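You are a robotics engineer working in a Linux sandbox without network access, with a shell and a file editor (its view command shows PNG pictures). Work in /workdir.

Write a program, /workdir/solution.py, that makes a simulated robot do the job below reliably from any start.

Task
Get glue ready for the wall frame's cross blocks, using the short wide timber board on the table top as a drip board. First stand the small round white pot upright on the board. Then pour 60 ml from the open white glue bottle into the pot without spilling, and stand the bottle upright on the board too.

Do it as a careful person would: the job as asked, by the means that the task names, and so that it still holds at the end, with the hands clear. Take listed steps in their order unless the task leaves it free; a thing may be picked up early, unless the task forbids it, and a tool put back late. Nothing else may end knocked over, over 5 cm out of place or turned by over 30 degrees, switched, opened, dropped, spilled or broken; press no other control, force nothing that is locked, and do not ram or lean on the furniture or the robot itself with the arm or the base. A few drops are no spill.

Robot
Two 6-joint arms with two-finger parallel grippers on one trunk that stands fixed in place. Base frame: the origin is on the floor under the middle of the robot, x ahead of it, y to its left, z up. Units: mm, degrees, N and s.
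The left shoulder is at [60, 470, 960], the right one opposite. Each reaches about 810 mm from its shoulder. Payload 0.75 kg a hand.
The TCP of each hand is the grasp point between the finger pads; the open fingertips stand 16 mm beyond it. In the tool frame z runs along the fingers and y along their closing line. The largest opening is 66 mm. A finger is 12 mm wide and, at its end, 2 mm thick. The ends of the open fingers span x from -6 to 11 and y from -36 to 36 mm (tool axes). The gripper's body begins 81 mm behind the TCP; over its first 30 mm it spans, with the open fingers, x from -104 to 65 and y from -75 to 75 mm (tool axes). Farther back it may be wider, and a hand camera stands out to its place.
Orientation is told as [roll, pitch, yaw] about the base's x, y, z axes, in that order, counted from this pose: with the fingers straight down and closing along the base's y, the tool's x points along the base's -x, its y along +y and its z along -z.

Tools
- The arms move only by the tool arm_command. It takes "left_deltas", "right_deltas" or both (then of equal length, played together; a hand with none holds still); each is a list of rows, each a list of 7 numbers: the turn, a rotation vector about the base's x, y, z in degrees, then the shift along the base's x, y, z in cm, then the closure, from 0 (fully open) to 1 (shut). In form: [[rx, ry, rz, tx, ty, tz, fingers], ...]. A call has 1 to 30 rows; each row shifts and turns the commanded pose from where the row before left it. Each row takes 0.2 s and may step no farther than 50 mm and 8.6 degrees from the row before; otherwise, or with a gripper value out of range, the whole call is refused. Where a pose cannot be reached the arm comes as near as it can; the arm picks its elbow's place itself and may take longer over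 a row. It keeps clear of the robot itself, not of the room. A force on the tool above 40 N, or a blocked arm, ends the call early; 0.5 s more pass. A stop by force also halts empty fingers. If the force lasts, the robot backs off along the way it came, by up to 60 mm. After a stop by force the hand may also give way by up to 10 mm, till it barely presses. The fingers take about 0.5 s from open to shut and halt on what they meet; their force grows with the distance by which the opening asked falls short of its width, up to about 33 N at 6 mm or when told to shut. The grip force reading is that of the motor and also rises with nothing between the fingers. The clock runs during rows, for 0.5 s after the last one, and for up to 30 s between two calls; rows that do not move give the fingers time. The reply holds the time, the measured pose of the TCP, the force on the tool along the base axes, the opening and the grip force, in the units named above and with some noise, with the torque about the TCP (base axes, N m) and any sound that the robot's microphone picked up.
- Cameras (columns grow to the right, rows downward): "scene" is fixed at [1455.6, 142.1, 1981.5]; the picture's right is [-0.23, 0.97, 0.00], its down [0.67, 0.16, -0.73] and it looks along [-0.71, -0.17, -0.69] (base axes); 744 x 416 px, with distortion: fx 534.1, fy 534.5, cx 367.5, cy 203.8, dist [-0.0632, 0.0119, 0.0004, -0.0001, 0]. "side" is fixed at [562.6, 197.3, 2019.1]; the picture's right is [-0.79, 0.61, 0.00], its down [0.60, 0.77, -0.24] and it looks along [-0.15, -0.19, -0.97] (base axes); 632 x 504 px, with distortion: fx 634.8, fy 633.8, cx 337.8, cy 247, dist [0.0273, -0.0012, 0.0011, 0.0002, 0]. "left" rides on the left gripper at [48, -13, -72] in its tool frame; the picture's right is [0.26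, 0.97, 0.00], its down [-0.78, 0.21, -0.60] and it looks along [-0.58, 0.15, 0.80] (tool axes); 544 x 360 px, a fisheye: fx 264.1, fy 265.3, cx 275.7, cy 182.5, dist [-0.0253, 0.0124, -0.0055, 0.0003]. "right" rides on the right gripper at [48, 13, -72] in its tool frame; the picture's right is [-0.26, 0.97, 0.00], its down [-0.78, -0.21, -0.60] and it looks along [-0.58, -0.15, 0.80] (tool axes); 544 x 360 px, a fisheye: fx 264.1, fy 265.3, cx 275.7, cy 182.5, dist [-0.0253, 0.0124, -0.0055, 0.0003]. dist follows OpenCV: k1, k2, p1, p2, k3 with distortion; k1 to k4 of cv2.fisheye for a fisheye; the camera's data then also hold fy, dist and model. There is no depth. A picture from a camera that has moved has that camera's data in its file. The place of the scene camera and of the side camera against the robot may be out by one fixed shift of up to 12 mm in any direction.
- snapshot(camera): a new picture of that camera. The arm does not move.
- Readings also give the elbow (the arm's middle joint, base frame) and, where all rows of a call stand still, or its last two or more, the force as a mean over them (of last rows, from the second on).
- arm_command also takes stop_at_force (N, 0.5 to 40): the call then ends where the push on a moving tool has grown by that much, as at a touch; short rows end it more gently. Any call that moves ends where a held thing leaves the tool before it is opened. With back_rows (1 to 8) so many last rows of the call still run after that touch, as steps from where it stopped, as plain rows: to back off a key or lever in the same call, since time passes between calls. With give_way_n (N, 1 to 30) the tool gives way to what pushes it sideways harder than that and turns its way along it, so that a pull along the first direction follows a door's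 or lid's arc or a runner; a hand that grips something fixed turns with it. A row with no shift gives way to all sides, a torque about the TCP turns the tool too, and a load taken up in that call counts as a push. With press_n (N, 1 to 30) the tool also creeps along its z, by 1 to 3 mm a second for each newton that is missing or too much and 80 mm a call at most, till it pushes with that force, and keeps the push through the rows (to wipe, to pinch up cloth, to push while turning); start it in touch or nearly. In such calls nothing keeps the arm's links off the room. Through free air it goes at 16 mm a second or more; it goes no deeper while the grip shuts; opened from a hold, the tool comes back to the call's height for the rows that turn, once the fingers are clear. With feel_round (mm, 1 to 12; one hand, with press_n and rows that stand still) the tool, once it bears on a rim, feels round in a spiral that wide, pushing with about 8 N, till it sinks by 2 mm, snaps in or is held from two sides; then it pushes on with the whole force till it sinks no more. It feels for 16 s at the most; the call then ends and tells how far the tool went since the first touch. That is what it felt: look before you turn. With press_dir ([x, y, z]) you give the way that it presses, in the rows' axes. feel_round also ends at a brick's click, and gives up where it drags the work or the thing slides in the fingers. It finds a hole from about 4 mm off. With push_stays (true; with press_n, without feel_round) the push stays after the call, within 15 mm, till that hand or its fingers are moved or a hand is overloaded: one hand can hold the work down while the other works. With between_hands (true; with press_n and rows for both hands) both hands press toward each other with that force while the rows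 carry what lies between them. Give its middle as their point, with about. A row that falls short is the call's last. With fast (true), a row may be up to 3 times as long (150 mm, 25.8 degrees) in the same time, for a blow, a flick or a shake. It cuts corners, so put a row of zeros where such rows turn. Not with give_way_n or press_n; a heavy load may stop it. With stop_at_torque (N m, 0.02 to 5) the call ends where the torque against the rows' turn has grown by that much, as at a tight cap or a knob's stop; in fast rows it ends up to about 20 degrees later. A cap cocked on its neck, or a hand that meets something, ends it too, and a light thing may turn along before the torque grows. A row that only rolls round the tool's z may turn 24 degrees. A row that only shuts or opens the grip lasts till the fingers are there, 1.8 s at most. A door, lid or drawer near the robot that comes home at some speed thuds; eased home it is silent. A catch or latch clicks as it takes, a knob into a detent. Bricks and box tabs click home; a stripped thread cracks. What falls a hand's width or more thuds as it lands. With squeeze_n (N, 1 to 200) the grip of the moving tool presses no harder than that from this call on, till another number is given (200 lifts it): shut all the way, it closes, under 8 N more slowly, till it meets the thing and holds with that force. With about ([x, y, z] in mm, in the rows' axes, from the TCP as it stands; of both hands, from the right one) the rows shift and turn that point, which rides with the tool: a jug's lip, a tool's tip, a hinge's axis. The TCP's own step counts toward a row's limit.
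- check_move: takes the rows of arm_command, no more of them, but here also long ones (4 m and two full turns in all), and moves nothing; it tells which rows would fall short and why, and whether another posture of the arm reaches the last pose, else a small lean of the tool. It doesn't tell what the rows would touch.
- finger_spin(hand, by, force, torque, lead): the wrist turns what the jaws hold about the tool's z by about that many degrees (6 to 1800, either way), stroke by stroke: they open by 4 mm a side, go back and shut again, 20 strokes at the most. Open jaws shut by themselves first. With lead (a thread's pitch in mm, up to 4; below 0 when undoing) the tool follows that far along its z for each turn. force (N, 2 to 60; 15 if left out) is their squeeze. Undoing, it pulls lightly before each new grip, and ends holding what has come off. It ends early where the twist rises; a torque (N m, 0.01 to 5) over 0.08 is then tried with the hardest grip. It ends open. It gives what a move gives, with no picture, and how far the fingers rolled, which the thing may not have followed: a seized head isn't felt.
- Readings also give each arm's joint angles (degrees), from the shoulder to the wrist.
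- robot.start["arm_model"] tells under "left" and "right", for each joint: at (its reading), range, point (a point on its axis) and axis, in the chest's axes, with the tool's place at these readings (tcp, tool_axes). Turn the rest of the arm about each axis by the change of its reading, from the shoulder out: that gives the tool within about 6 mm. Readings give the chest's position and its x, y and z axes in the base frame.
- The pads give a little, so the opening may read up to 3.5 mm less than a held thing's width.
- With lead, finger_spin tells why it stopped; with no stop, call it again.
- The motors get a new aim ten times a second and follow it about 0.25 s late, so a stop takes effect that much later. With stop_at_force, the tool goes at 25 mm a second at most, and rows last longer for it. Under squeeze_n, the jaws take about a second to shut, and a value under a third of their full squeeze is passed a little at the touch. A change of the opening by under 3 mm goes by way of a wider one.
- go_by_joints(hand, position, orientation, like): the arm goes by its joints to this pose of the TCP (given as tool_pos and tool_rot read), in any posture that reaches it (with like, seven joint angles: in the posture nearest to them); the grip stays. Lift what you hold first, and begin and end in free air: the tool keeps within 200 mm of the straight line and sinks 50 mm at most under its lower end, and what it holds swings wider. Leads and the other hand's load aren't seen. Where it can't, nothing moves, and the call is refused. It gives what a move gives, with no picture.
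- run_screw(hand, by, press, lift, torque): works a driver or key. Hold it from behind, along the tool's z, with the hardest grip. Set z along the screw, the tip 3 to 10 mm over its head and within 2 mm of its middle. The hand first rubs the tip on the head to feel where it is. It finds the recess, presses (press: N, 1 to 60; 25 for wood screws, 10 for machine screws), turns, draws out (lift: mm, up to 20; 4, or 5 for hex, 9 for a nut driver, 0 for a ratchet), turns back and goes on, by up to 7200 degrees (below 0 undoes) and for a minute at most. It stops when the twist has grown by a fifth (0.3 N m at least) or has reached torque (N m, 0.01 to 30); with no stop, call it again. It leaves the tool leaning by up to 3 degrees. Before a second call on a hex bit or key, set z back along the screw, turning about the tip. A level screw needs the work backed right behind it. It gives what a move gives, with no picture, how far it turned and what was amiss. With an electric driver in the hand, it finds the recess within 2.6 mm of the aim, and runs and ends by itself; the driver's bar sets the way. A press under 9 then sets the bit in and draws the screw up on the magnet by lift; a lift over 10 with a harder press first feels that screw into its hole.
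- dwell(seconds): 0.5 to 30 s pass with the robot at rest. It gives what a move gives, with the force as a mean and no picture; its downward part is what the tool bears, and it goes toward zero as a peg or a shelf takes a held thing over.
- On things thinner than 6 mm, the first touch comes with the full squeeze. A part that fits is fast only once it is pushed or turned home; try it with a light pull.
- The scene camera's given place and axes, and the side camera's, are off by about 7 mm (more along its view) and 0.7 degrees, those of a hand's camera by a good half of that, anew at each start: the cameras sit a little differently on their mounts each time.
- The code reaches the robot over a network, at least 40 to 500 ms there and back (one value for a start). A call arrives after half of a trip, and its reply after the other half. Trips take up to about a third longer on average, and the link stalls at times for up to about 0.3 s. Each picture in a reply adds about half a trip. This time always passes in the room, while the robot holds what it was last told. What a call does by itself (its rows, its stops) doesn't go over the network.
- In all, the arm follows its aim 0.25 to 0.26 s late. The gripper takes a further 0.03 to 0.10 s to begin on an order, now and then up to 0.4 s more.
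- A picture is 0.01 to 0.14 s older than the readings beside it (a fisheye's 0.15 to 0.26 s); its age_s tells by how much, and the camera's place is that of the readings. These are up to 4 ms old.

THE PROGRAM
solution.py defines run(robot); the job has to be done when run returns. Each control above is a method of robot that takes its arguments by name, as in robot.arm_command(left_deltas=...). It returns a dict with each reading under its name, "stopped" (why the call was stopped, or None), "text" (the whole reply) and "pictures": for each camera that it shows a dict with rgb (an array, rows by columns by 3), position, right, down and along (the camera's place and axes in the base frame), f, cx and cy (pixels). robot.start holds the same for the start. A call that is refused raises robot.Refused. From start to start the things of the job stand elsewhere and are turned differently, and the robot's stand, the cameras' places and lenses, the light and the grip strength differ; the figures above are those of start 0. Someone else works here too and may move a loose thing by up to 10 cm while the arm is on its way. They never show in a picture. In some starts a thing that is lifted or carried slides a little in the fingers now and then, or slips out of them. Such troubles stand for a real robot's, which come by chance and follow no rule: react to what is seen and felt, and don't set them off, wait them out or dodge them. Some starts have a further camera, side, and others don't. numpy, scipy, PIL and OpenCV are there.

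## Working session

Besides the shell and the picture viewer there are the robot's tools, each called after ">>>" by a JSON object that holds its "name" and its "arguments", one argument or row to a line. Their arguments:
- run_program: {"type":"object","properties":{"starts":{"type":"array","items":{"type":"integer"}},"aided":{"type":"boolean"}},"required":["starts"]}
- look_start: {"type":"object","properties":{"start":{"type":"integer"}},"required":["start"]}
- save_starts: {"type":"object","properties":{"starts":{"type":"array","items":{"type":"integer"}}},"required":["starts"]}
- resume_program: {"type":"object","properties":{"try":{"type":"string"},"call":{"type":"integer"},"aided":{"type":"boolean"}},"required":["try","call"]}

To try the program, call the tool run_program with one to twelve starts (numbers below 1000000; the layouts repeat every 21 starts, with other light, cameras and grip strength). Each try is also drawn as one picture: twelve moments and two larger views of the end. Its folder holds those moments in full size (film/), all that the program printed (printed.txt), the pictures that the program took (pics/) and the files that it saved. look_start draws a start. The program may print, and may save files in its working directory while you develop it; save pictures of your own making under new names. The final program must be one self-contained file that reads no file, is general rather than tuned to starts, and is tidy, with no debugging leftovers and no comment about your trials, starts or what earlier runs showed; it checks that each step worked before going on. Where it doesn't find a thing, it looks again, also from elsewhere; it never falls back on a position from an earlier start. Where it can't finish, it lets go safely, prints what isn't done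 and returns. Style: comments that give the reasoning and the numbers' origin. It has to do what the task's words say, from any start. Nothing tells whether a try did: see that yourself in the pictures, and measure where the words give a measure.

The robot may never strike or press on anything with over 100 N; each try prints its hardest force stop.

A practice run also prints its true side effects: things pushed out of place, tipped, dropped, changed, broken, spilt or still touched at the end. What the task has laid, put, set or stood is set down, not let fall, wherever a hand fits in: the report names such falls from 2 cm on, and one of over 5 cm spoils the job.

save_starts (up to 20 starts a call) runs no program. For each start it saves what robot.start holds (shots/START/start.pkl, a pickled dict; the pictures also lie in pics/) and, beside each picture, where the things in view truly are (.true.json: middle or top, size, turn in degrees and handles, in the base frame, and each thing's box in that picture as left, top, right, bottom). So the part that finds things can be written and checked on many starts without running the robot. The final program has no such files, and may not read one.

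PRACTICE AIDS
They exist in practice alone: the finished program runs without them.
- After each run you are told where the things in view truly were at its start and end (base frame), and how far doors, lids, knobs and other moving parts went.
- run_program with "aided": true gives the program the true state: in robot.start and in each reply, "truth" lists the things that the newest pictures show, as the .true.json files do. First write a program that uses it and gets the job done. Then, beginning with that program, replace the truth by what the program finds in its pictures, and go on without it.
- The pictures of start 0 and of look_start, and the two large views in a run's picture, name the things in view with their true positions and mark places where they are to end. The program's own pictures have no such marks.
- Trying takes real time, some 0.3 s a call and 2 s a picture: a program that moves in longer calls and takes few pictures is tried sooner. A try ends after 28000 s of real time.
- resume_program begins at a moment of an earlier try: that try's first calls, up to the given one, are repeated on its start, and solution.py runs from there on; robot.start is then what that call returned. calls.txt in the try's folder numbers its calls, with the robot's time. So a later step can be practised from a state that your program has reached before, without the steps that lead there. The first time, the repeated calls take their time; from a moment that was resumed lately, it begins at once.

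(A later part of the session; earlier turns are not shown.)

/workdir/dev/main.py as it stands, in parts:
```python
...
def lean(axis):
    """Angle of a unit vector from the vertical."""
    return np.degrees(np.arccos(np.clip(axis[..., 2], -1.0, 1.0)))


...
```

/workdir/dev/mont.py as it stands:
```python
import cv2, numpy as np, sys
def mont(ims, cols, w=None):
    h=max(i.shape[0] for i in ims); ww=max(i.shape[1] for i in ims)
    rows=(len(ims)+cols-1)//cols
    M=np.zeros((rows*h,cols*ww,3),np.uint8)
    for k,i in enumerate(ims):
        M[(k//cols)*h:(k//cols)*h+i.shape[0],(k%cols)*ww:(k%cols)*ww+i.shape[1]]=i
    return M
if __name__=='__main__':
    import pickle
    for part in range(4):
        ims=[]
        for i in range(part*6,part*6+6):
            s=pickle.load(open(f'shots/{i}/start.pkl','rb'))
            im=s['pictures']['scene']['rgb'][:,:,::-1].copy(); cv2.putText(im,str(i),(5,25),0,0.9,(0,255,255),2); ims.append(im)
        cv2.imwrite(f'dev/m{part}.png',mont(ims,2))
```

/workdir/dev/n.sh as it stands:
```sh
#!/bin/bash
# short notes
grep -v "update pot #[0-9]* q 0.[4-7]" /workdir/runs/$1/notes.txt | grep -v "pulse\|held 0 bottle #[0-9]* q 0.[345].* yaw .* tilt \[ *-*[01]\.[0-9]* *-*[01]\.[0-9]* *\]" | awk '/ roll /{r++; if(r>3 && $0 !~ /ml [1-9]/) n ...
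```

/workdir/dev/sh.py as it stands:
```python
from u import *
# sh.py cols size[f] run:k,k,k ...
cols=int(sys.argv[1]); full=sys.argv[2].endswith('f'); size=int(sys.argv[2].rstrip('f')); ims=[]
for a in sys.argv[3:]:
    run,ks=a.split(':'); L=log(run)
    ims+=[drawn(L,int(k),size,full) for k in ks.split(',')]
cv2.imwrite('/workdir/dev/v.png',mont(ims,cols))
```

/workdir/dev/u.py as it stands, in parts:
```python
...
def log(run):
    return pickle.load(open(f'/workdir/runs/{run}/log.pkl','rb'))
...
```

View /workdir/dev/v.png

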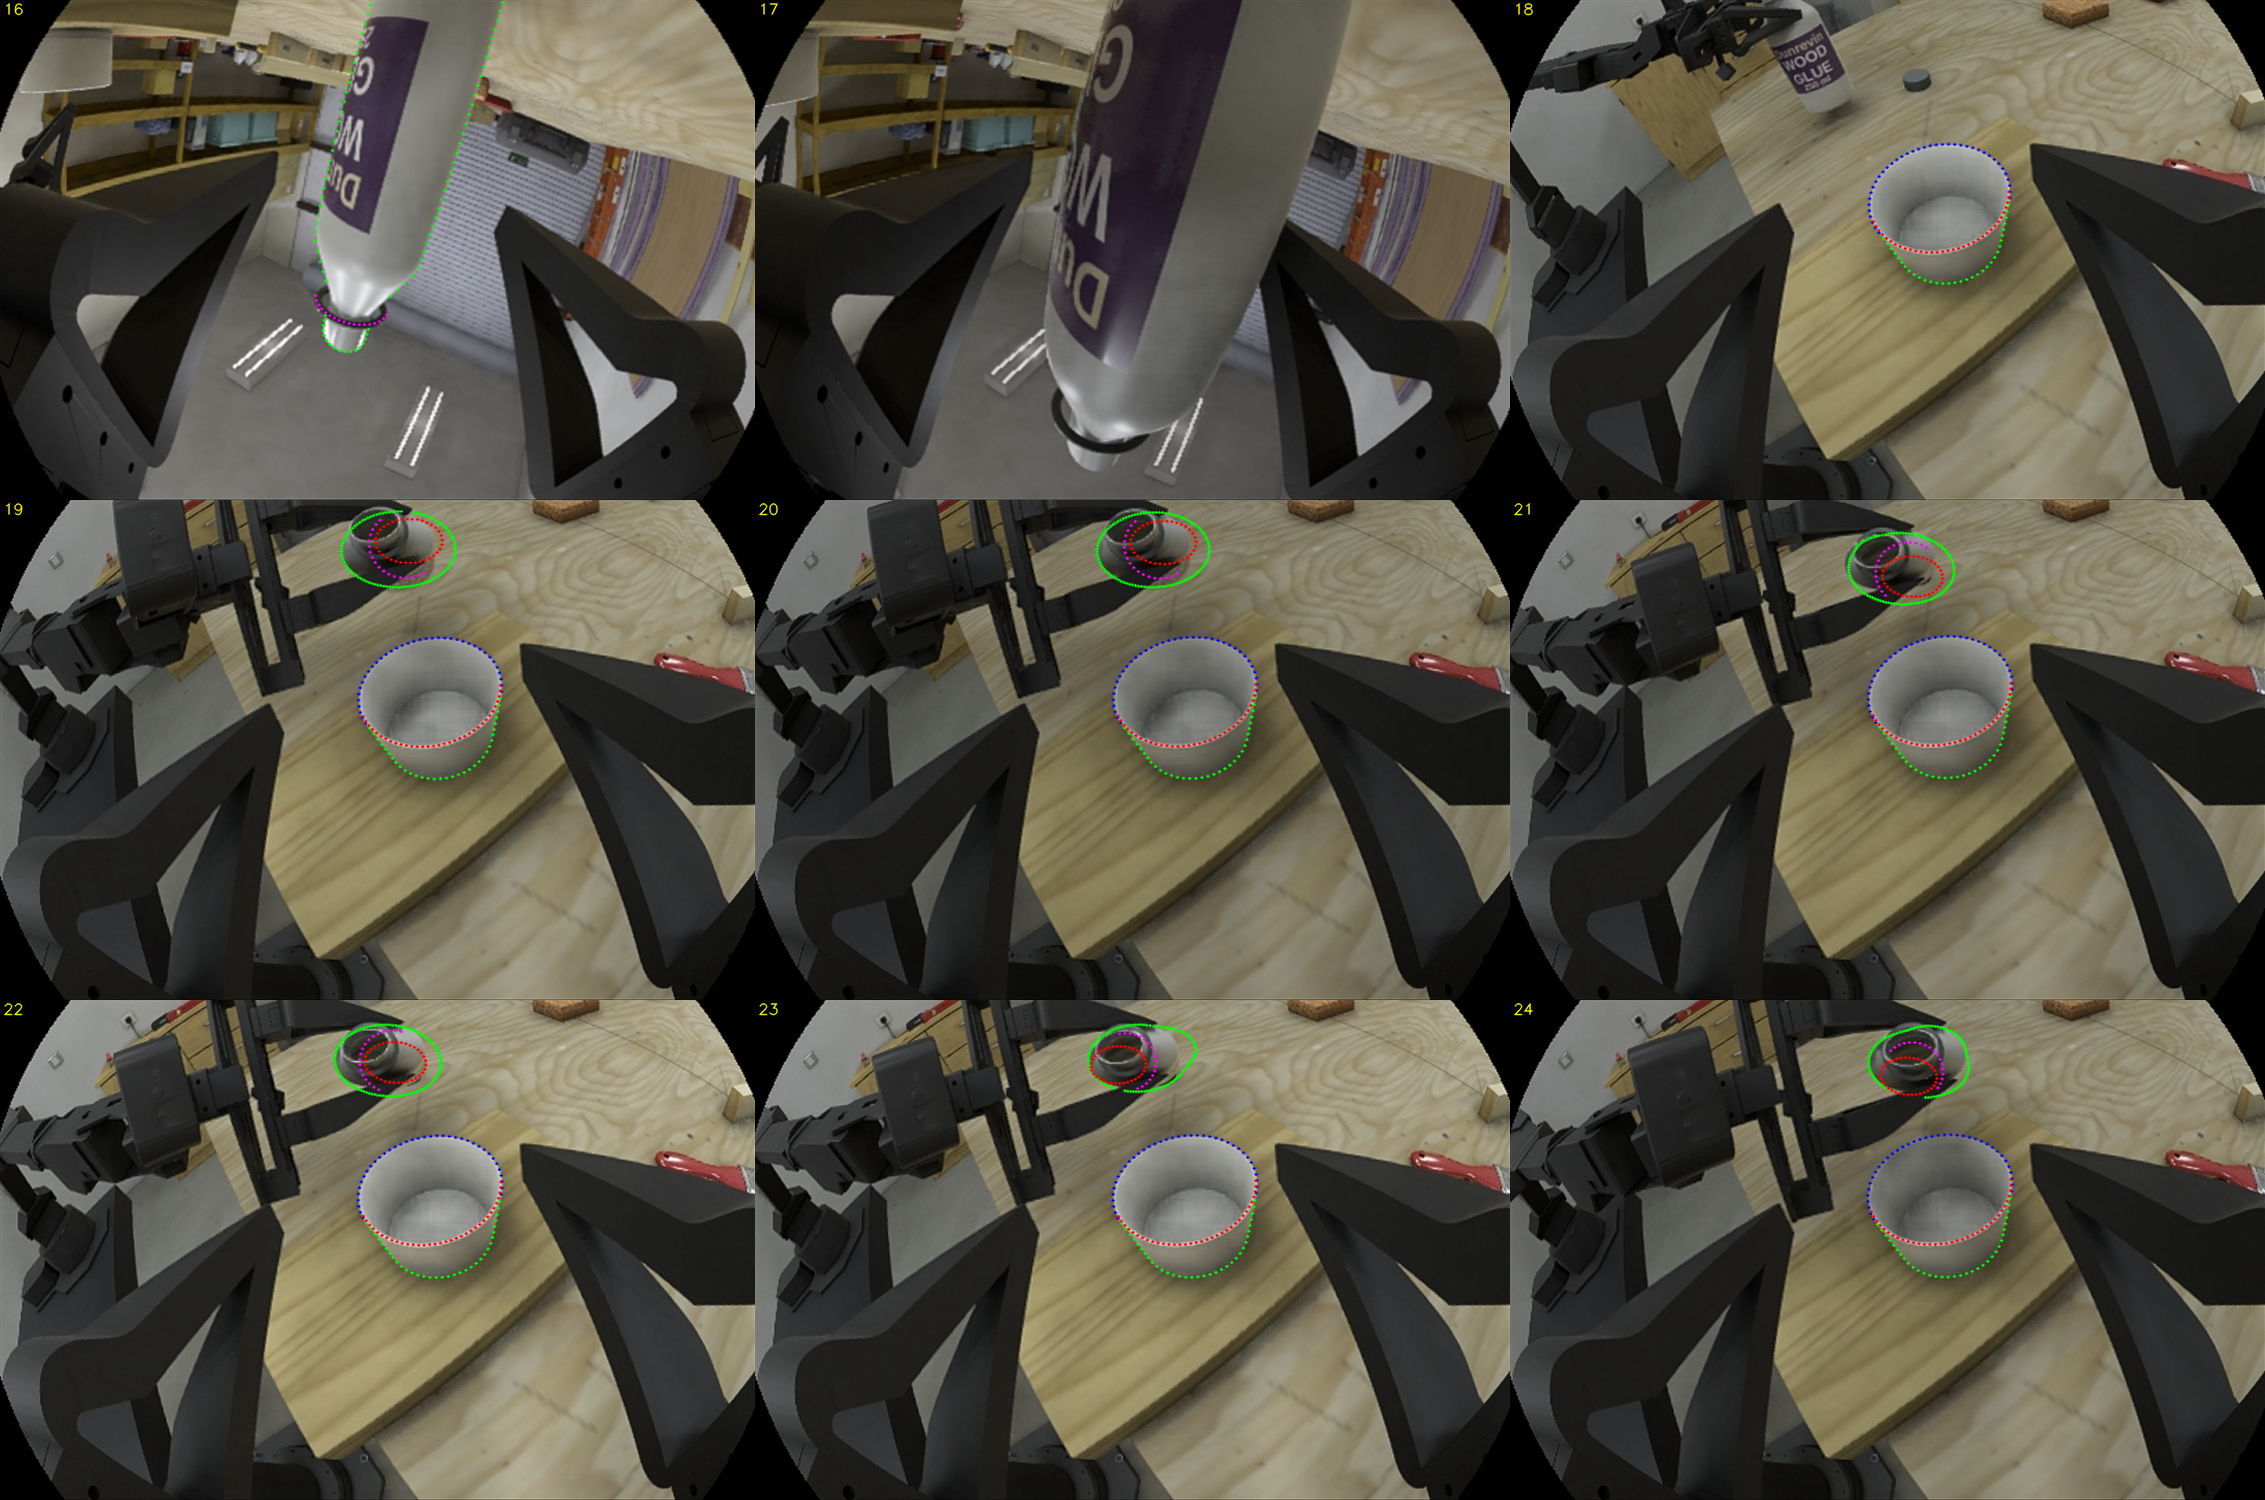

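```bash
cd /workdir/dev; cat > inhand.py <<'E'
from u import *
from scipy.spatial.transform import Rotation
for run in sys.argv[1:]:
    L=log(run); print(run)
    for k,s in enumerate(L['shots']):
        r=s['r']
        for side,name,wr in (('left','glue bottle',(20,55)),('right','glue pot',(1,12))):
            w=r[side+'_gripper_width']; t=s['truth'].get(name)
            if t and wr[0]<w<wr[1]:
                p=np.array(r[side+'_tool_pos']); R=Rotation.from_euler('xyz',r[side+'_tool_rot'],degrees=True).as_matrix()@M.FINGERS_DOWN
                print(k,s['cam'],'t%.0f'%r['time'],side,'w',w,'F',r[side+'_finger_force'],'centre in tool',(np.array(t['centre'])-p)@R,'tilt',t['tilt'],'tool x tilt %.0f'%M.lean(-R[:,0]))
E
python3 inhand.py 021_start3 021_start4 | cut -c1-150; python3 - <<'E'
import sys; sys.path.insert(0,'/workdir/dev')
from u import *
L=log('021_start3')
print(L['shots'][19]['truth']['glue bottle'])
for e in L['trace']:
    if e[0]=='play' and e[1]=='left':
        r=e[6]
        if 105<r['time']<225: print(r['time'],r['left_tool_pos'],r['left_tool_rot'],r['left_gripper_width'],r['left_finger_force'],r['left_contact_force'],r['left_moment'])
E
```

```text
021_start3
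11 left t59 right w 4.3 F 28.7 centre in tool [ 8.5 42.5 13.2] tilt 5 tool x tilt 56
12 left t61 right w 4.3 F 29.1 centre in tool [ 8.1 42.6 12.9] tilt 4 tool x tilt 57
18 right t128 left w 36.5 F 28.5 centre in tool [46.9  3.8  6.1] tilt 4 tool x tilt 12
19 right t141 left w 35.4 F 28.2 centre in tool [54.2 -3.  11.4] tilt 51 tool x tilt 62
20 right t144 left w 35.4 F 28.9 centre in tool [55.6 -4.6 11.2] tilt 53 tool x tilt 63
21 right t149 left w 35.3 F 29.2 centre in tool [54.9 -3.5 10.7] tilt 58 tool x tilt 69
22 right t152 left w 35.3 F 29.0 centre in tool [55.3 -4.3 11. ] tilt 57 tool x tilt 68
23 right t156 left w 35.3 F 28.5 centre in tool [55.5 -4.  11. ] tilt 57 tool x tilt 68
24 right t161 left w 35.3 F 29.5 centre in tool [55.2 -4.7 11.2] tilt 57 tool x tilt 68
25 scene t185 left w 34.4 F 28.7 centre in tool [49.4  2.9  9.1] tilt 7 tool x tilt 13
26 side t185 left w 34.4 F 28.7 centre in tool [49.4  2.9  9.1] tilt 7 tool x tilt 13
27 right t198 left w 34.7 F 29.3 centre in tool [50.   3.1  9.2] tilt 7 tool x tilt 13
28 right t205 left w 34.7 F 28.5 centre in tool [49.4  3.   9. ] tilt 7 tool x tilt 13
021_start4
11 left t64 right w 4.2 F 20.9 centre in tool [ 9.4 31.  10.1] tilt 16 tool x tilt 40
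12 left t66 right w 4.2 F 20.9 centre in tool [10.5 30.9  9.8] tilt 14 tool x tilt 42
19 right t143 left w 40.5 F 21.3 centre in tool [11.3 -2.3 -5.2] tilt 1 tool x tilt 21
20 right t153 left w 40.5 F 20.7 centre in tool [10.9 -0.8 -5.4] tilt 56 tool x tilt 64
21 right t157 left w 40.5 F 20.9 centre in tool [ 9.5 -1.5 -5.7] tilt 57 tool x tilt 64
22 right t160 left w 40.5 F 21.0 centre in tool [ 9.6 -1.1 -5.5] tilt 56 tool x tilt 64
23 right t162 left w 40.5 F 20.9 centre in tool [10.7 -1.4 -4.7] tilt 62 tool x tilt 69
24 right t165 left w 40.5 F 20.7 centre in tool [10.4 -0.6 -5.4] tilt 69 tool x tilt 75
25 right t168 left w 40.5 F 21.2 centre in tool [ 9.8 -0.5 -5.7] tilt 73 tool x tilt 81
26 right t171 left w 40.5 F 21.4 centre in tool [10.  -0.6 -6.2] tilt 76 tool x tilt 83
27 right t174 left w 40.5 F 20.9 centre in tool [10.4 -0.3 -5.5] tilt 78 tool x tilt 85
28 right t176 left w 40.5 F 21.2 centre in tool [10.  -0.5 -5.2] tilt 79 tool x tilt 87
29 right t179 left w 40.5 F 21.3 centre in tool [ 9.9 -0.9 -5.5] tilt 81 tool x tilt 89
30 right t182 left w 40.5 F 21.3 centre in tool [ 9.9  0.  -5.5] tilt 84 tool x tilt 92
31 right t184 left w 40.5 F 21.4 centre in tool [ 9.7 -0.2 -6. ] tilt 86 tool x tilt 94
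32 right t188 left w 40.5 F 21.3 centre in tool [10.4 -0.6 -5.8] tilt 78 tool x tilt 85
33 right t198 left w 40.4 F 21.4 centre in tool [10.5 -0.4 -5.6] tilt 80 tool x tilt 87
34 right t207 left w 40.4 F 20.6 centre in tool [10.4 -0.8 -4.9] tilt 80 tool x tilt 88
35 right t215 left w 40.4 F 21.0 centre in tool [10.5 -0.6 -5.9] tilt 81 tool x tilt 89
36 right t224 left w 40.4 F 20.3 centre in tool [10.6 -0.4 -5.8] tilt 81 tool x tilt 89
37 right t233 left w 40.4 F 20.5 centre in tool [ 9.8 -0.5 -5.9] tilt 82 tool x tilt 90
38 right t244 left w 40.4 F 21.5 centre in tool [11.4 -1.9 -5.8] tilt 2 tool x tilt 20
39 right t250 left w 40.4 F 20.9 centre in tool [11.1 -2.5 -4.9] tilt 1 tool x tilt 21
{'name': 'glue bottle', 'centre': [620.0, 22.0, 1015.0], 'size': [64.0, 45.0, 168.0], 'yaw': -32.0, 'tilt': 51, 'foot_top_z': [945.0, 1084.0]}
105.6 [481.1, 231.6, 993.2] [1.3, -79.5, -28.5] 65.7 0.1 [3.4, -0.5, 6.7] [0.21, 0.34, -0.11]
108.8 [534.4, 207.0, 988.4] [19.9, -78.9, -46.2] 65.7 0.1 [-11.2, 5.9, 1.6] [-0.19, -0.33, 0.04]
110.0 [535.3, 206.0, 989.6] [20.8, -78.8, -47.3] 65.7 0.1 [-5.2, 0.5, -2.6] [0.13, 0.43, 0.01]
113.3 [591.5, 180.6, 989.9] [23.1, -78.3, -49.9] 65.7 0.1 [-12.7, 6.6, 1.5] [-0.22, -0.31, 0.08]
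115.3 [592.3, 180.3, 989.8] [23.6, -78.1, -50.6] 41.0 29.3 [-8.3, 3.0, 4.2] [0.13, 0.49, -0.01]
118.0 [592.9, 180.1, 1046.3] [21.5, -77.1, -48.4] 36.5 29.0 [0.2, -2.2, -11.8] [-0.14, -0.18, 0.1]
130.8 [595.3, 152.6, 1052.2] [5.1, -74.3, -36.6] 36.5 29.8 [-14.4, 9.7, -3.3] [-0.2, -0.29, -0.01]
132.5 [600.8, 100.2, 1062.4] [1.1, -69.5, -31.8] 36.2 28.5 [-11.9, 13.9, -1.0] [-0.2, -0.19, -0.23]
135.3 [607.0, 26.9, 1075.6] [-3.9, -79.8, -13.9] 35.9 28.8 [-13.2, 14.8, -0.9] [-0.1, 0.12, -0.36]
141.0 [600.2, -20.1, 1045.3] [78.7, -28.3, -102.0] 35.4 28.2 [-14.3, 19.0, -0.4] [-0.28, 0.16, -0.34]
144.3 [600.0, -21.2, 1045.2] [79.0, -27.0, -102.6] 35.4 28.9 [10.5, -15.3, -2.5] [-0.11, 0.15, 0.38]
147.8 [595.0, -15.3, 1018.7] [78.5, -21.2, -103.8] 35.3 28.5 [17.7, -22.7, -7.4] [-0.16, 0.05, 0.31]
149.2 [594.8, -13.4, 1031.1] [79.3, -21.4, -103.7] 35.3 29.2 [1.0, -0.7, -11.0] [-0.12, 0.06, -0.29]
152.4 [594.5, -14.9, 1034.9] [79.5, -22.5, -104.0] 35.3 29.0 [8.2, -11.3, -8.2] [-0.02, 0.0, 0.36]
155.9 [594.6, -12.5, 1033.3] [79.4, -22.0, -103.6] 35.3 28.5 [16.5, -20.9, -5.1] [-0.25, 0.23, -0.34]
160.1 [601.0, -37.9, 1042.9] [80.0, -21.9, -103.6] 35.3 29.1 [-15.6, 22.1, -1.3] [-0.18, -0.05, -0.4]
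161.3 [600.6, -39.7, 1036.1] [79.3, -22.3, -103.8] 35.3 29.5 [2.3, -4.4, 3.2] [-0.11, 0.18, 0.44]
163.3 [600.6, -40.1, 1032.8] [78.5, -27.4, -102.6] 35.3 29.2 [-10.0, 12.5, 0.6] [0.12, -0.04, 0.37]
168.2 [563.5, -0.3, 1093.9] [7.5, -79.6, -25.1] 34.4 28.8 [16.4, -20.8, -4.2] [0.04, -0.06, -0.41]
172.3 [579.0, 97.9, 1068.8] [5.1, -68.8, -38.2] 34.4 28.8 [15.3, -15.3, -3.7] [0.34, 0.18, 0.23]
173.9 [586.8, 147.3, 1057.0] [9.0, -73.6, -41.6] 34.4 28.9 [16.1, -12.2, -3.1] [0.21, 0.35, 0.06]
176.2 [591.2, 179.9, 1049.3] [23.9, -76.8, -50.9] 34.4 28.8 [17.7, -7.9, -5.2] [0.23, 0.4, -0.11]
206.9 [589.8, 153.1, 1064.5] [8.6, -74.9, -39.6] 34.7 28.6 [-14.8, 8.4, -4.2] [-0.21, -0.3, 0.03]
208.2 [589.2, 107.6, 1077.8] [-1.3, -69.8, -32.1] 34.7 28.6 [-13.6, 12.8, -6.0] [-0.21, -0.26, -0.04]
210.6 [586.4, -0.3, 1107.3] [-9.2, -67.7, -11.8] 31.4 28.6 [-16.6, 22.6, -8.6] [-0.2, -0.14, -0.27]
212.1 [587.1, -0.2, 1110.4] [-10.5, -68.1, -10.3] 66.0 0.0 [-1.6, 2.9, 1.6] [0.06, 0.16, 0.09]
214.7 [518.2, 21.4, 1126.2] [-11.1, -68.6, -9.7] 66.0 0.0 [14.6, -17.3, 4.2] [0.13, 0.23, 0.3]
216.1 [515.5, 20.9, 1169.9] [-11.6, -68.6, -9.7] 66.0 0.1 [-6.6, 10.5, -8.2] [-0.16, -0.16, -0.22]
221.0 [310.4, 493.2, 1177.3] [0.4, -1.2, -0.3] 66.0 0.2 [-9.5, -2.2, -11.5] [0.05, -0.34, 0.07]
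222.4 [311.9, 494.6, 1153.2] [0.0, -1.3, 0.1] 66.0 0.0 [10.9, 0.4, 10.4] [0.03, 0.39, -0.02]
```

```bash
cd /workdir; dev/n.sh 021_start15 220 | head -90; dev/n.sh 021_start19 200 | tail -32
```

```text
[2] located board [9.6 1.3 0. ] [0.4, 0.4, 0.43, 0.2]
[2] located pot [ 9.3 -1.3  0. ] [0.41, 0.43]
[2] located bottle [7.1 2.5 0. ] [0.24, 0.41]
[17] inspect [0.52, 0.52, 0.52] board #6 q 0.43 err [ -5.8  -0.1 -19.4] yaw -1.94 tilt [-1.7  3. ]
[26] inspect [0.62, 0.27] pot #7 q 0.48 err [ 12.1 -34.9  22.8] yaw  tilt [ 6.9 -4.6]
[26] plan pot 55 -1 3.41
[43] confirm pot #9 q 0.35 err [ 21.5 -11.   10.3] yaw  tilt [ 8.4 -1.9]
[47] width 4.8
[50] set_down [ 59.4 323.2  -5.5] lean 9.03 8 slant 0.0 error [12.6  5.3 -2. ] margin 55.0 stretch 562.77
[58] update board #11 q 0.43 err [10.1  2.4 -0.3] yaw -1.98 tilt [-0.  0.]
[58] held 0 pot #11 q 0.51 err [12.4  3.9 12. ] yaw  tilt [ 2.6 -7.7]
[58] set_down [-3.1 -5.1 -9.3] lean 7.96 8 slant 5.0 error [12.3  9.9  9.9] margin 55.0 stretch 560.99
[64] touch at 4.74 [ 0.3  1.3 -0.3  0.1  0.5 -0.4]
[70] update board #12 q 0.43 err [10.1  2.3 -0.2] yaw -1.97 tilt [-0.  0.]
[70] on board pot #12 q 0.42 err [12.   0.6 11.5] yaw  tilt [1.3 0. ]
[70] STANDS pot spare 20.04 true margin 54.53
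[75] inspect [0.31, 0.31, 0.31] bottle #13 q 0.26 err [  5.4 -16.4 -12.7] yaw 2.68 tilt [0.3 4. ]
[75] plan bottle [12.2 -8.3  5. ]
[90] update bottle #14 q 0.39 err [16.   2.6  6.3] yaw 2.8 tilt [-1.6 -4.5]
[95] update bottle #15 q 0.43 err [4.6 0.3 4.3] yaw 2.73 tilt [-1.8 -2.6]
[101] width 40.3
[112] update pot #17 q 0.28 err [ 23.9 -22.5  17.9] yaw  tilt [1.6 1.6]
[123] update pot #18 q 0.29 err [13.  -1.1  0.6] yaw  tilt [0.1 0.1]
[123] held -30 bottle #18 q 0.22 err [57.5 73.5 20.8] yaw 4.47 tilt [-1.7 -4.1]
[123] roll 62.0 tilt 60.93 62 mouth [2.9 2.2 0. ] error [ -6.3   2.2 -10.5] str 586.04 ml 0.0
[126] update pot #19 q 0.3 err [13.4 -1.7  0.4] yaw  tilt [0.1 0.1]
[126] held -30 bottle #19 q 0.25 err [79.6 58.7 21.4] yaw -11.15 tilt [1.1 0.4]
[126] roll 62.0 tilt 60.81 63 mouth [3.7 5.3 0. ] error [16.9 -3.   2.9] str 586.62 ml 0.0
[130] update pot #20 q 0.32 err [13.4 -2.   0.3] yaw  tilt [0.1 0.1]
[130] held -30 bottle #20 q 0.27 err [90.7 53.3 -3. ] yaw -12.99 tilt [-2.1  7. ]
[130] roll 68.0 tilt 60.29 68 mouth [  7.6 -11.5   0. ] error [ 20.9 -12.7 -26.1] str 580.94 ml 0.0
[135] update pot #21 q 0.3 err [13.8 -2.5  0.3] yaw  tilt [0.1 0. ]
[135] held 0 bottle #21 q 0.45 err [92.  66.6  3. ] yaw -10.69 tilt [-1.  -6.2]
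[139] update pot #22 q 0.31 err [13.8 -2.8  0.4] yaw  tilt [0.1 0. ]
[139] held 0 bottle #22 q 0.32 err [ 92.4  62.2 -12.8] yaw -10.8 tilt [4.8 7.6]
[143] update pot #23 q 0.3 err [13.9 -3.1  0.3] yaw  tilt [0.  0.1]
[143] held 0 bottle #23 q 0.32 err [89.2 76.5 -9.4] yaw -9.27 tilt [2.2 0.2]
[149] update pot #24 q 0.29 err [14.  -3.3  0.3] yaw  tilt [0.  0.1]
[149] held 0 bottle #24 q 0.28 err [ 82.6  76.4 -18.1] yaw -8.62 tilt [-7.6  4.6]
[152] update pot #25 q 0.29 err [14.  -3.6  0. ] yaw  tilt [0.1 0. ]
[152] held -30 bottle #25 q 0.26 err [ 89.4  78.8 -41. ] yaw -9.28 tilt [-2.5  0.3]
[152] roll 86.0 tilt 71.0 87 mouth [9.  7.1 0. ] error [ 26.3   8.1 -46.2] str 587.66 ml 1.0
[156] update pot #26 q 0.29 err [14.  -3.7  0.3] yaw  tilt [0. 0.]
[156] held 0 bottle #26 q 0.3 err [102.3  84.7 -34.5] yaw -13.6 tilt [-4.5  2.6]
[156] ML 50.52 depth 86.14 mouth [31.5 25.9  0. ]
[166] update pot #27 q 0.27 err [14.1 -3.6  0.1] yaw  tilt [0.1 0. ]
[166] held -30 bottle #27 q 0.27 err [ 81.9  87.3 -54.8] yaw -14.23 tilt [-0.9 -2.3]
[166] ML 52.38 depth 84.64 mouth [-18.8   7.6   0. ]
[175] TROUBLE the left arm cannot reach the place
[188] located board [ 9.1 -0.1  0. ] [0.45, 0.45, 0.53, 0.53, 0.22]
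[188] located pot [8.3 0.6 0. ] [0.57, 0.57, 0.8, 0.8]
[199] inspect [0.46, 0.46] board #30 q 0.42 err [10.5 -9.6 -1.3] yaw -7.35 tilt [ 7.2 -3. ]
[199] on board pot #30 q 0.42 err [ 21.9 -23.7  24.6] yaw  tilt [1.9 1.1]
[199] STANDS pot spare 6.78 true margin 53.62
[214] held -30 bottle #32 q 0.07 err [ 86.3  49.2 -76.4] yaw -14.39 tilt [4.4 0.5]
[214] roll 62.0 tilt 45.36 64 mouth [-19.8  28.4   0. ] error [ 26.   26.8 -51. ] str 597.25 ml 20.32
[217] held -30 bottle #33 q 0.08 err [ 84.9  50.4 -72.8] yaw -14.66 tilt [ 3.3 -1.2]
[217] roll 62.0 tilt 45.08 63 mouth [-22.3  25.6   0. ] error [ 26.   26.8 -51. ] str 598.1 ml 20.24
[222] held -30 bottle #34 q 0.08 err [ 84.8  50.9 -75.3] yaw -15.07 tilt [ 2.8 -2.8]
[222] roll 62.0 tilt 45.01 63 mouth [-24.   26.5   0. ] error [ 26.   26.8 -51. ] str 596.16 ml 20.24
[227] held -30 bottle #35 q 0.09 err [ 33.6  78.5 -74.6] yaw 11.5 tilt [-0.2 -2.8]
[227] roll 62.0 tilt 45.12 63 mouth [-23.8  29.2   0. ] error [ 26.   26.8 -51. ] str 597.76 ml 20.19
[233] TROUBLE the bottle's mouth cannot be seen over the pot
[252] located board [ 9.1 -0.1  0. ] [0.46, 0.46, 0.52, 0.52]
[252] located pot [8.3 0.6 0. ] [0.58, 0.58, 0.8, 0.8]
[264] inspect [0.44, 0.43, 0.4] board #38 q 0.41 err [ 11.3 -10.6  -1.6] yaw -7.16 tilt [ 7.2 -2.7]
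[264] on board pot #38 q 0.44 err [ 21.1 -23.1  25.3] yaw  tilt [1.7 1.1]
[264] STANDS pot spare 6.91 true margin 53.62
[280] held -30 bottle #40 q 0.08 err [ 83.5  48.9 -77.4] yaw -13.63 tilt [2.1 0. ]
[280] roll 62.0 tilt 45.72 64 mouth [-21.1  27.6   0. ] error [ 26.   26.8 -51. ] str 597.59 ml 20.37
[283] held -30 bottle #41 q 0.1 err [ 55.9  65.6 -75.2] yaw 13.85 tilt [ 0.3 -1.8]
[283] roll 62.0 tilt 45.39 63 mouth [-22.8  24.6   0. ] error [ 26.   26.8 -51. ] str 597.96 ml 20.72
[287] held -30 bottle #42 q 0.07 err [ 83.6  49.7 -74.8] yaw -12.93 tilt [1.9 0.5]
[287] roll 62.0 tilt 45.19 63 mouth [-22.2  25.8   0. ] error [ 26.   26.8 -51. ] str 598.01 ml 20.06
[292] held -30 bottle #43 q 0.07 err [ 84.3  45.9 -75.8] yaw -14.17 tilt [ 3.1 -1.2]
[292] roll 62.0 tilt 45.12 63 mouth [-22.5  27.2   0. ] error [ 26.   26.8 -51. ] str 596.13 ml 20.68
[297] TROUBLE the bottle's mouth cannot be seen over the pot
[317] located board [ 9.1 -0.1  0. ] [0.45, 0.45, 0.52, 0.52]
[317] located pot [8.3 0.6 0. ] [0.58, 0.58, 0.8, 0.8]
[330] inspect [0.45, 0.44, 0.4] board #46 q 0.41 err [ 11.  -10.1  -1.3] yaw -7.16 tilt [ 7.2 -2.7]
[330] on board pot #46 q 0.45 err [ 21.3 -22.9  24.8] yaw  tilt [1.8 1. ]
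[330] STANDS pot spare 6.89 true margin 53.62
[345] held -30 bottle #48 q 0.09 err [ 83.8  50.3 -73.6] yaw -14.02 tilt [ 2.4 -0.4]
[345] roll 62.0 tilt 45.99 64 mouth [-22.4  26.3   0. ] error [ 26.   26.8 -51. ] str 597.31 ml 20.63
[348] held -30 bottle #49 q 0.11 err [ 54.1  64.3 -75.1] yaw 12.17 tilt [-0.  -1.5]
[348] roll 62.0 tilt 45.32 63 mouth [-22.6  26.9   0. ] error [ 26.   26.8 -51. ] str 597.27 ml 20.85
[353] held -30 bottle #50 q 0.11 err [ 43.9  69.5 -78.9] yaw 12.85 tilt [-0.2 -0.3]
[353] roll 62.0 tilt 44.88 63 mouth [-21.2  28.1   0. ] error [ 26.   26.8 -51. ] str 598.6 ml 20.32
[357] held -30 bottle #51 q 0.07 err [ 85.4  47.1 -75. ] yaw -14.13 tilt [ 2.  -0.9]
[357] roll 62.0 tilt 45.42 63 mouth [-24.5  26.9   0. ] error [ 26.   26.8 -51. ] str 598.27 ml 20.37
[137] held 0 bottle #21 q 0.42 err [27.9 79.9 15.2] yaw -0.76 tilt [2.5 0.2]
[137] roll 68.0 tilt 61.11 61 mouth [-2.1 -4.6  0. ] error [-11.8  -3.9  -0.5] str 538.66 ml 0.0
[156] roll 97.54 tilt 88.52 86 mouth [-0.1 -0.3  0. ] error [-11.3  -0.6  -4.5] str 548.04 ml 1.0
[160] ML 15.85 depth 97.19 mouth [ 5.1 -3.2  0. ]
[168] held 0 bottle #31 q 0.36 err [40.5 89.1 23.3] yaw 0.59 tilt [-0.2 -5.4]
[168] ML 43.07 depth 99.49 mouth [ 1.  -3.6  0. ]
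[176] held 0 bottle #32 q 0.36 err [41.9 89.5 26.8] yaw 1.1 tilt [-1.3 -2.3]
[176] ML 63.02 depth 99.51 mouth [ 0.8 -3.8  0. ]
[187] inspect [0.23, 0.23] board #33 q 0.36 err [-24.8  -3.9   3.5] yaw -0.12 tilt [-0.6 -4.4]
[187] on board pot #33 q 0.53 err [ 11.8  18.8 -10.7] yaw  tilt [-3.   0.5]
[187] held 0 bottle #33 q 0.46 err [ 17.1  25.8 -25.1] yaw -0.19 tilt [-5.9  1.7]
[187] set_down [-3.3  0.5 -0. ] lean 3.42 2 slant 0.0 error [ -8.    4.9 -21.9] margin 62.5 stretch 508.78
[191] update board #34 q 0.35 err [-0.3  0.2  0. ] yaw -0.13 tilt [ 0. -0.]
[191] set_down [-1.7 -0.7 -0.1] lean 1.04 3 slant 0.0 error [ -7.2   7.4 -22.4] margin 62.5 stretch 510.98
[201] TROUBLE there is nothing under the bottle to stand it on
[215] located board [9.6 1.9 0. ] [0.45, 0.45, 0.15, 0.43, 0.43]
[215] located pot [9.5 2.3 0. ] [0.43, 0.43, 0.85, 0.84]
[228] inspect [0.27, 0.27] board #37 q 0.34 err [ -5.9  11.8 -11.6] yaw 0.68 tilt [-2.6 -2.2]
[228] on board pot #37 q 0.52 err [5.6 5.7 4.1] yaw  tilt [-1.1 -0.9]
[228] STANDS pot spare 7.32 true margin 43.0
[232] inspect [0.22, 0.22] board #38 q 0.32 err [ 4.8  1.5 -4.4] yaw 0.74 tilt [-2.2 -3. ]
[232] on board pot #38 q 0.54 err [7.6 5.9 8.2] yaw  tilt [-1.5 -0.6]
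[232] set_down [ -57.1 -231.7   37.4] lean 3.22 1 slant 0.0 error [ -7.2   7.4 -22.4] margin 62.5 stretch 500.21
[242] update board #39 q 0.32 err [ 9.4  1.7 -0.3] yaw 0.62 tilt [-0. -0.]
[242] set_down [ -0.4   0.1 -21.6] lean 2.02 3 slant 0.0 error [-10.3  -1.4  -2.9] margin 62.5 stretch 496.77
[250] touch at 0.31 [-0.3  0.5  0.5 -0.9 -0.4  0.2]
[255] update board #40 q 0.31 err [ 9.4  1.3 -0. ] yaw 0.83 tilt [ 0.1 -0. ]
[255] on board bottle #40 q 0.43 err [5.8 7.9 0.2] yaw -1.2 tilt [-0.6 -1. ]
[255] STANDS bottle spare 31.69 true margin 64.0
[272] located board [9.5 2.4 0. ] [0.39, 0.39, 0.16, 0.3, 0.3]
[272] located pot [9.5 2.4 0. ] [0.44, 0.44, 0.85, 0.85]
[272] located bottle [9.4 1.1 0. ] [0.53, 0.52, 0.59, 0.59]
```

```bash
cd /workdir/dev; python3 inhand.py 021_start15 | head -16| cut -c1-150;  python3 sh.py 3 480f 021_start15:17,18,19,20,21,23,25,26,32
```

```text
021_start15
11 left t58 right w 4.8 F 25.7 centre in tool [12.2 43.1 13. ] tilt 8 tool x tilt 55
17 right t112 left w 40.3 F 26.1 centre in tool [ 20.   -5.2 -16. ] tilt 0 tool x tilt 4
18 right t123 left w 40.6 F 26.3 centre in tool [  0.7  -5.7 -14.3] tilt 62 tool x tilt 62
19 right t126 left w 40.6 F 26.3 centre in tool [  0.5  -4.6 -13.7] tilt 63 tool x tilt 62
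20 right t130 left w 40.6 F 26.4 centre in tool [  0.9  -7.1 -14.1] tilt 68 tool x tilt 68
21 right t135 left w 40.6 F 25.2 centre in tool [  1.   -4.3 -13.7] tilt 69 tool x tilt 68
22 right t139 left w 40.6 F 26.5 centre in tool [  1.3  -5.9 -14.4] tilt 69 tool x tilt 68
23 right t143 left w 40.6 F 25.6 centre in tool [ -0.5  -3.1 -13.8] tilt 75 tool x tilt 74
24 right t149 left w 40.6 F 26.5 centre in tool [  0.1  -2.8 -14.1] tilt 81 tool x tilt 80
25 right t152 left w 40.6 F 26.0 centre in tool [ -0.3  -0.6 -13.8] tilt 87 tool x tilt 86
26 right t156 left w 40.6 F 26.0 centre in tool [  0.2  -2.4 -14.1] tilt 78 tool x tilt 77
27 right t166 left w 40.6 F 25.8 centre in tool [  0.5  -3.1 -13.6] tilt 76 tool x tilt 76
28 scene t188 left w 40.6 F 26.0 centre in tool [ 21.1  -5.5 -15.6] tilt 0 tool x tilt 4
29 side t188 left w 40.6 F 26.0 centre in tool [ 20.1  -5.6 -15.7] tilt 0 tool x tilt 4
30 right t199 left w 40.6 F 25.7 centre in tool [ 20.5  -5.2 -15.3] tilt 1 tool x tilt 4
```

View /workdir/dev/v.png

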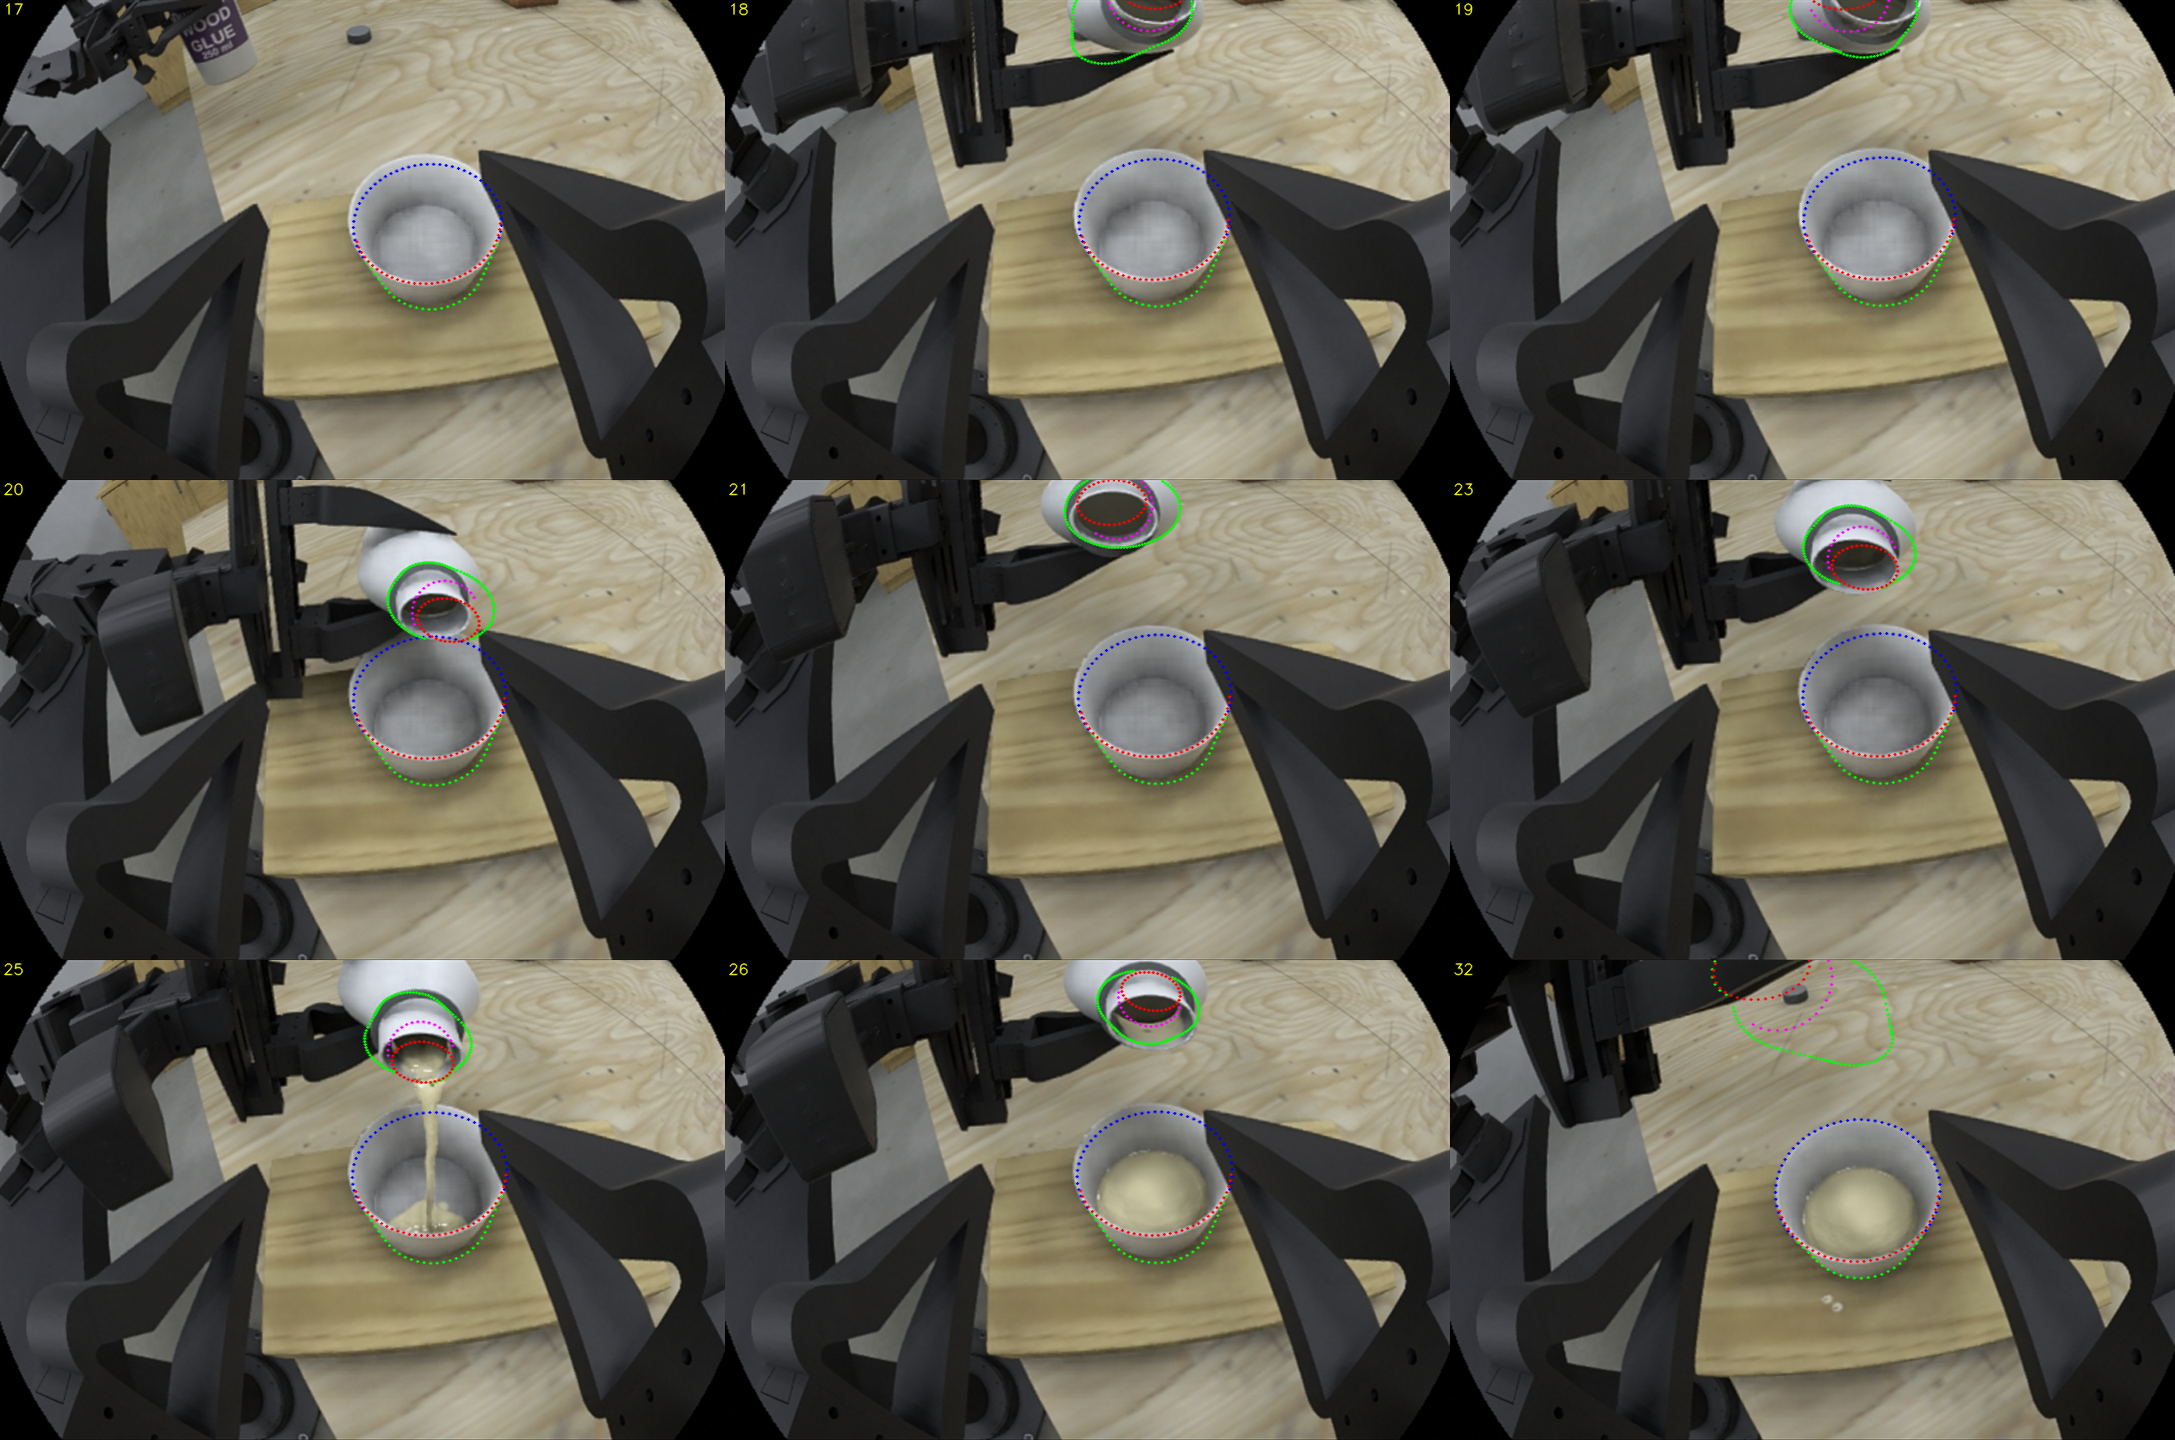

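```bash
cd /workdir/dev; cat build.py ed.py; python3 sh.py 2 520f 021_start19:33,34,37,39
```

```text
import sys,glob,re
src=''.join(open(f).read() for f in sorted(glob.glob('/workdir/dev/src/*.py')))
open('/workdir/dev/main.py','w').write(src+'\n'+open('/workdir/dev/hook.py').read())
final=''.join(l for l in src.splitlines(True) if not l.rstrip().endswith('# DEV'))
mode=sys.argv[1] if len(sys.argv)>1 else ''
if mode=='dev': open('/workdir/solution.py','w').write(open('/workdir/dev/main.py').read())
if mode=='final': open('/workdir/solution.py','w').write(final)
def sub(f,a,b):
    f='/workdir/dev/src/'+f; s=open(f).read(); assert s.count(a)==1,(f,s.count(a),a); open(f,'w').write(s.replace(a,b))
```

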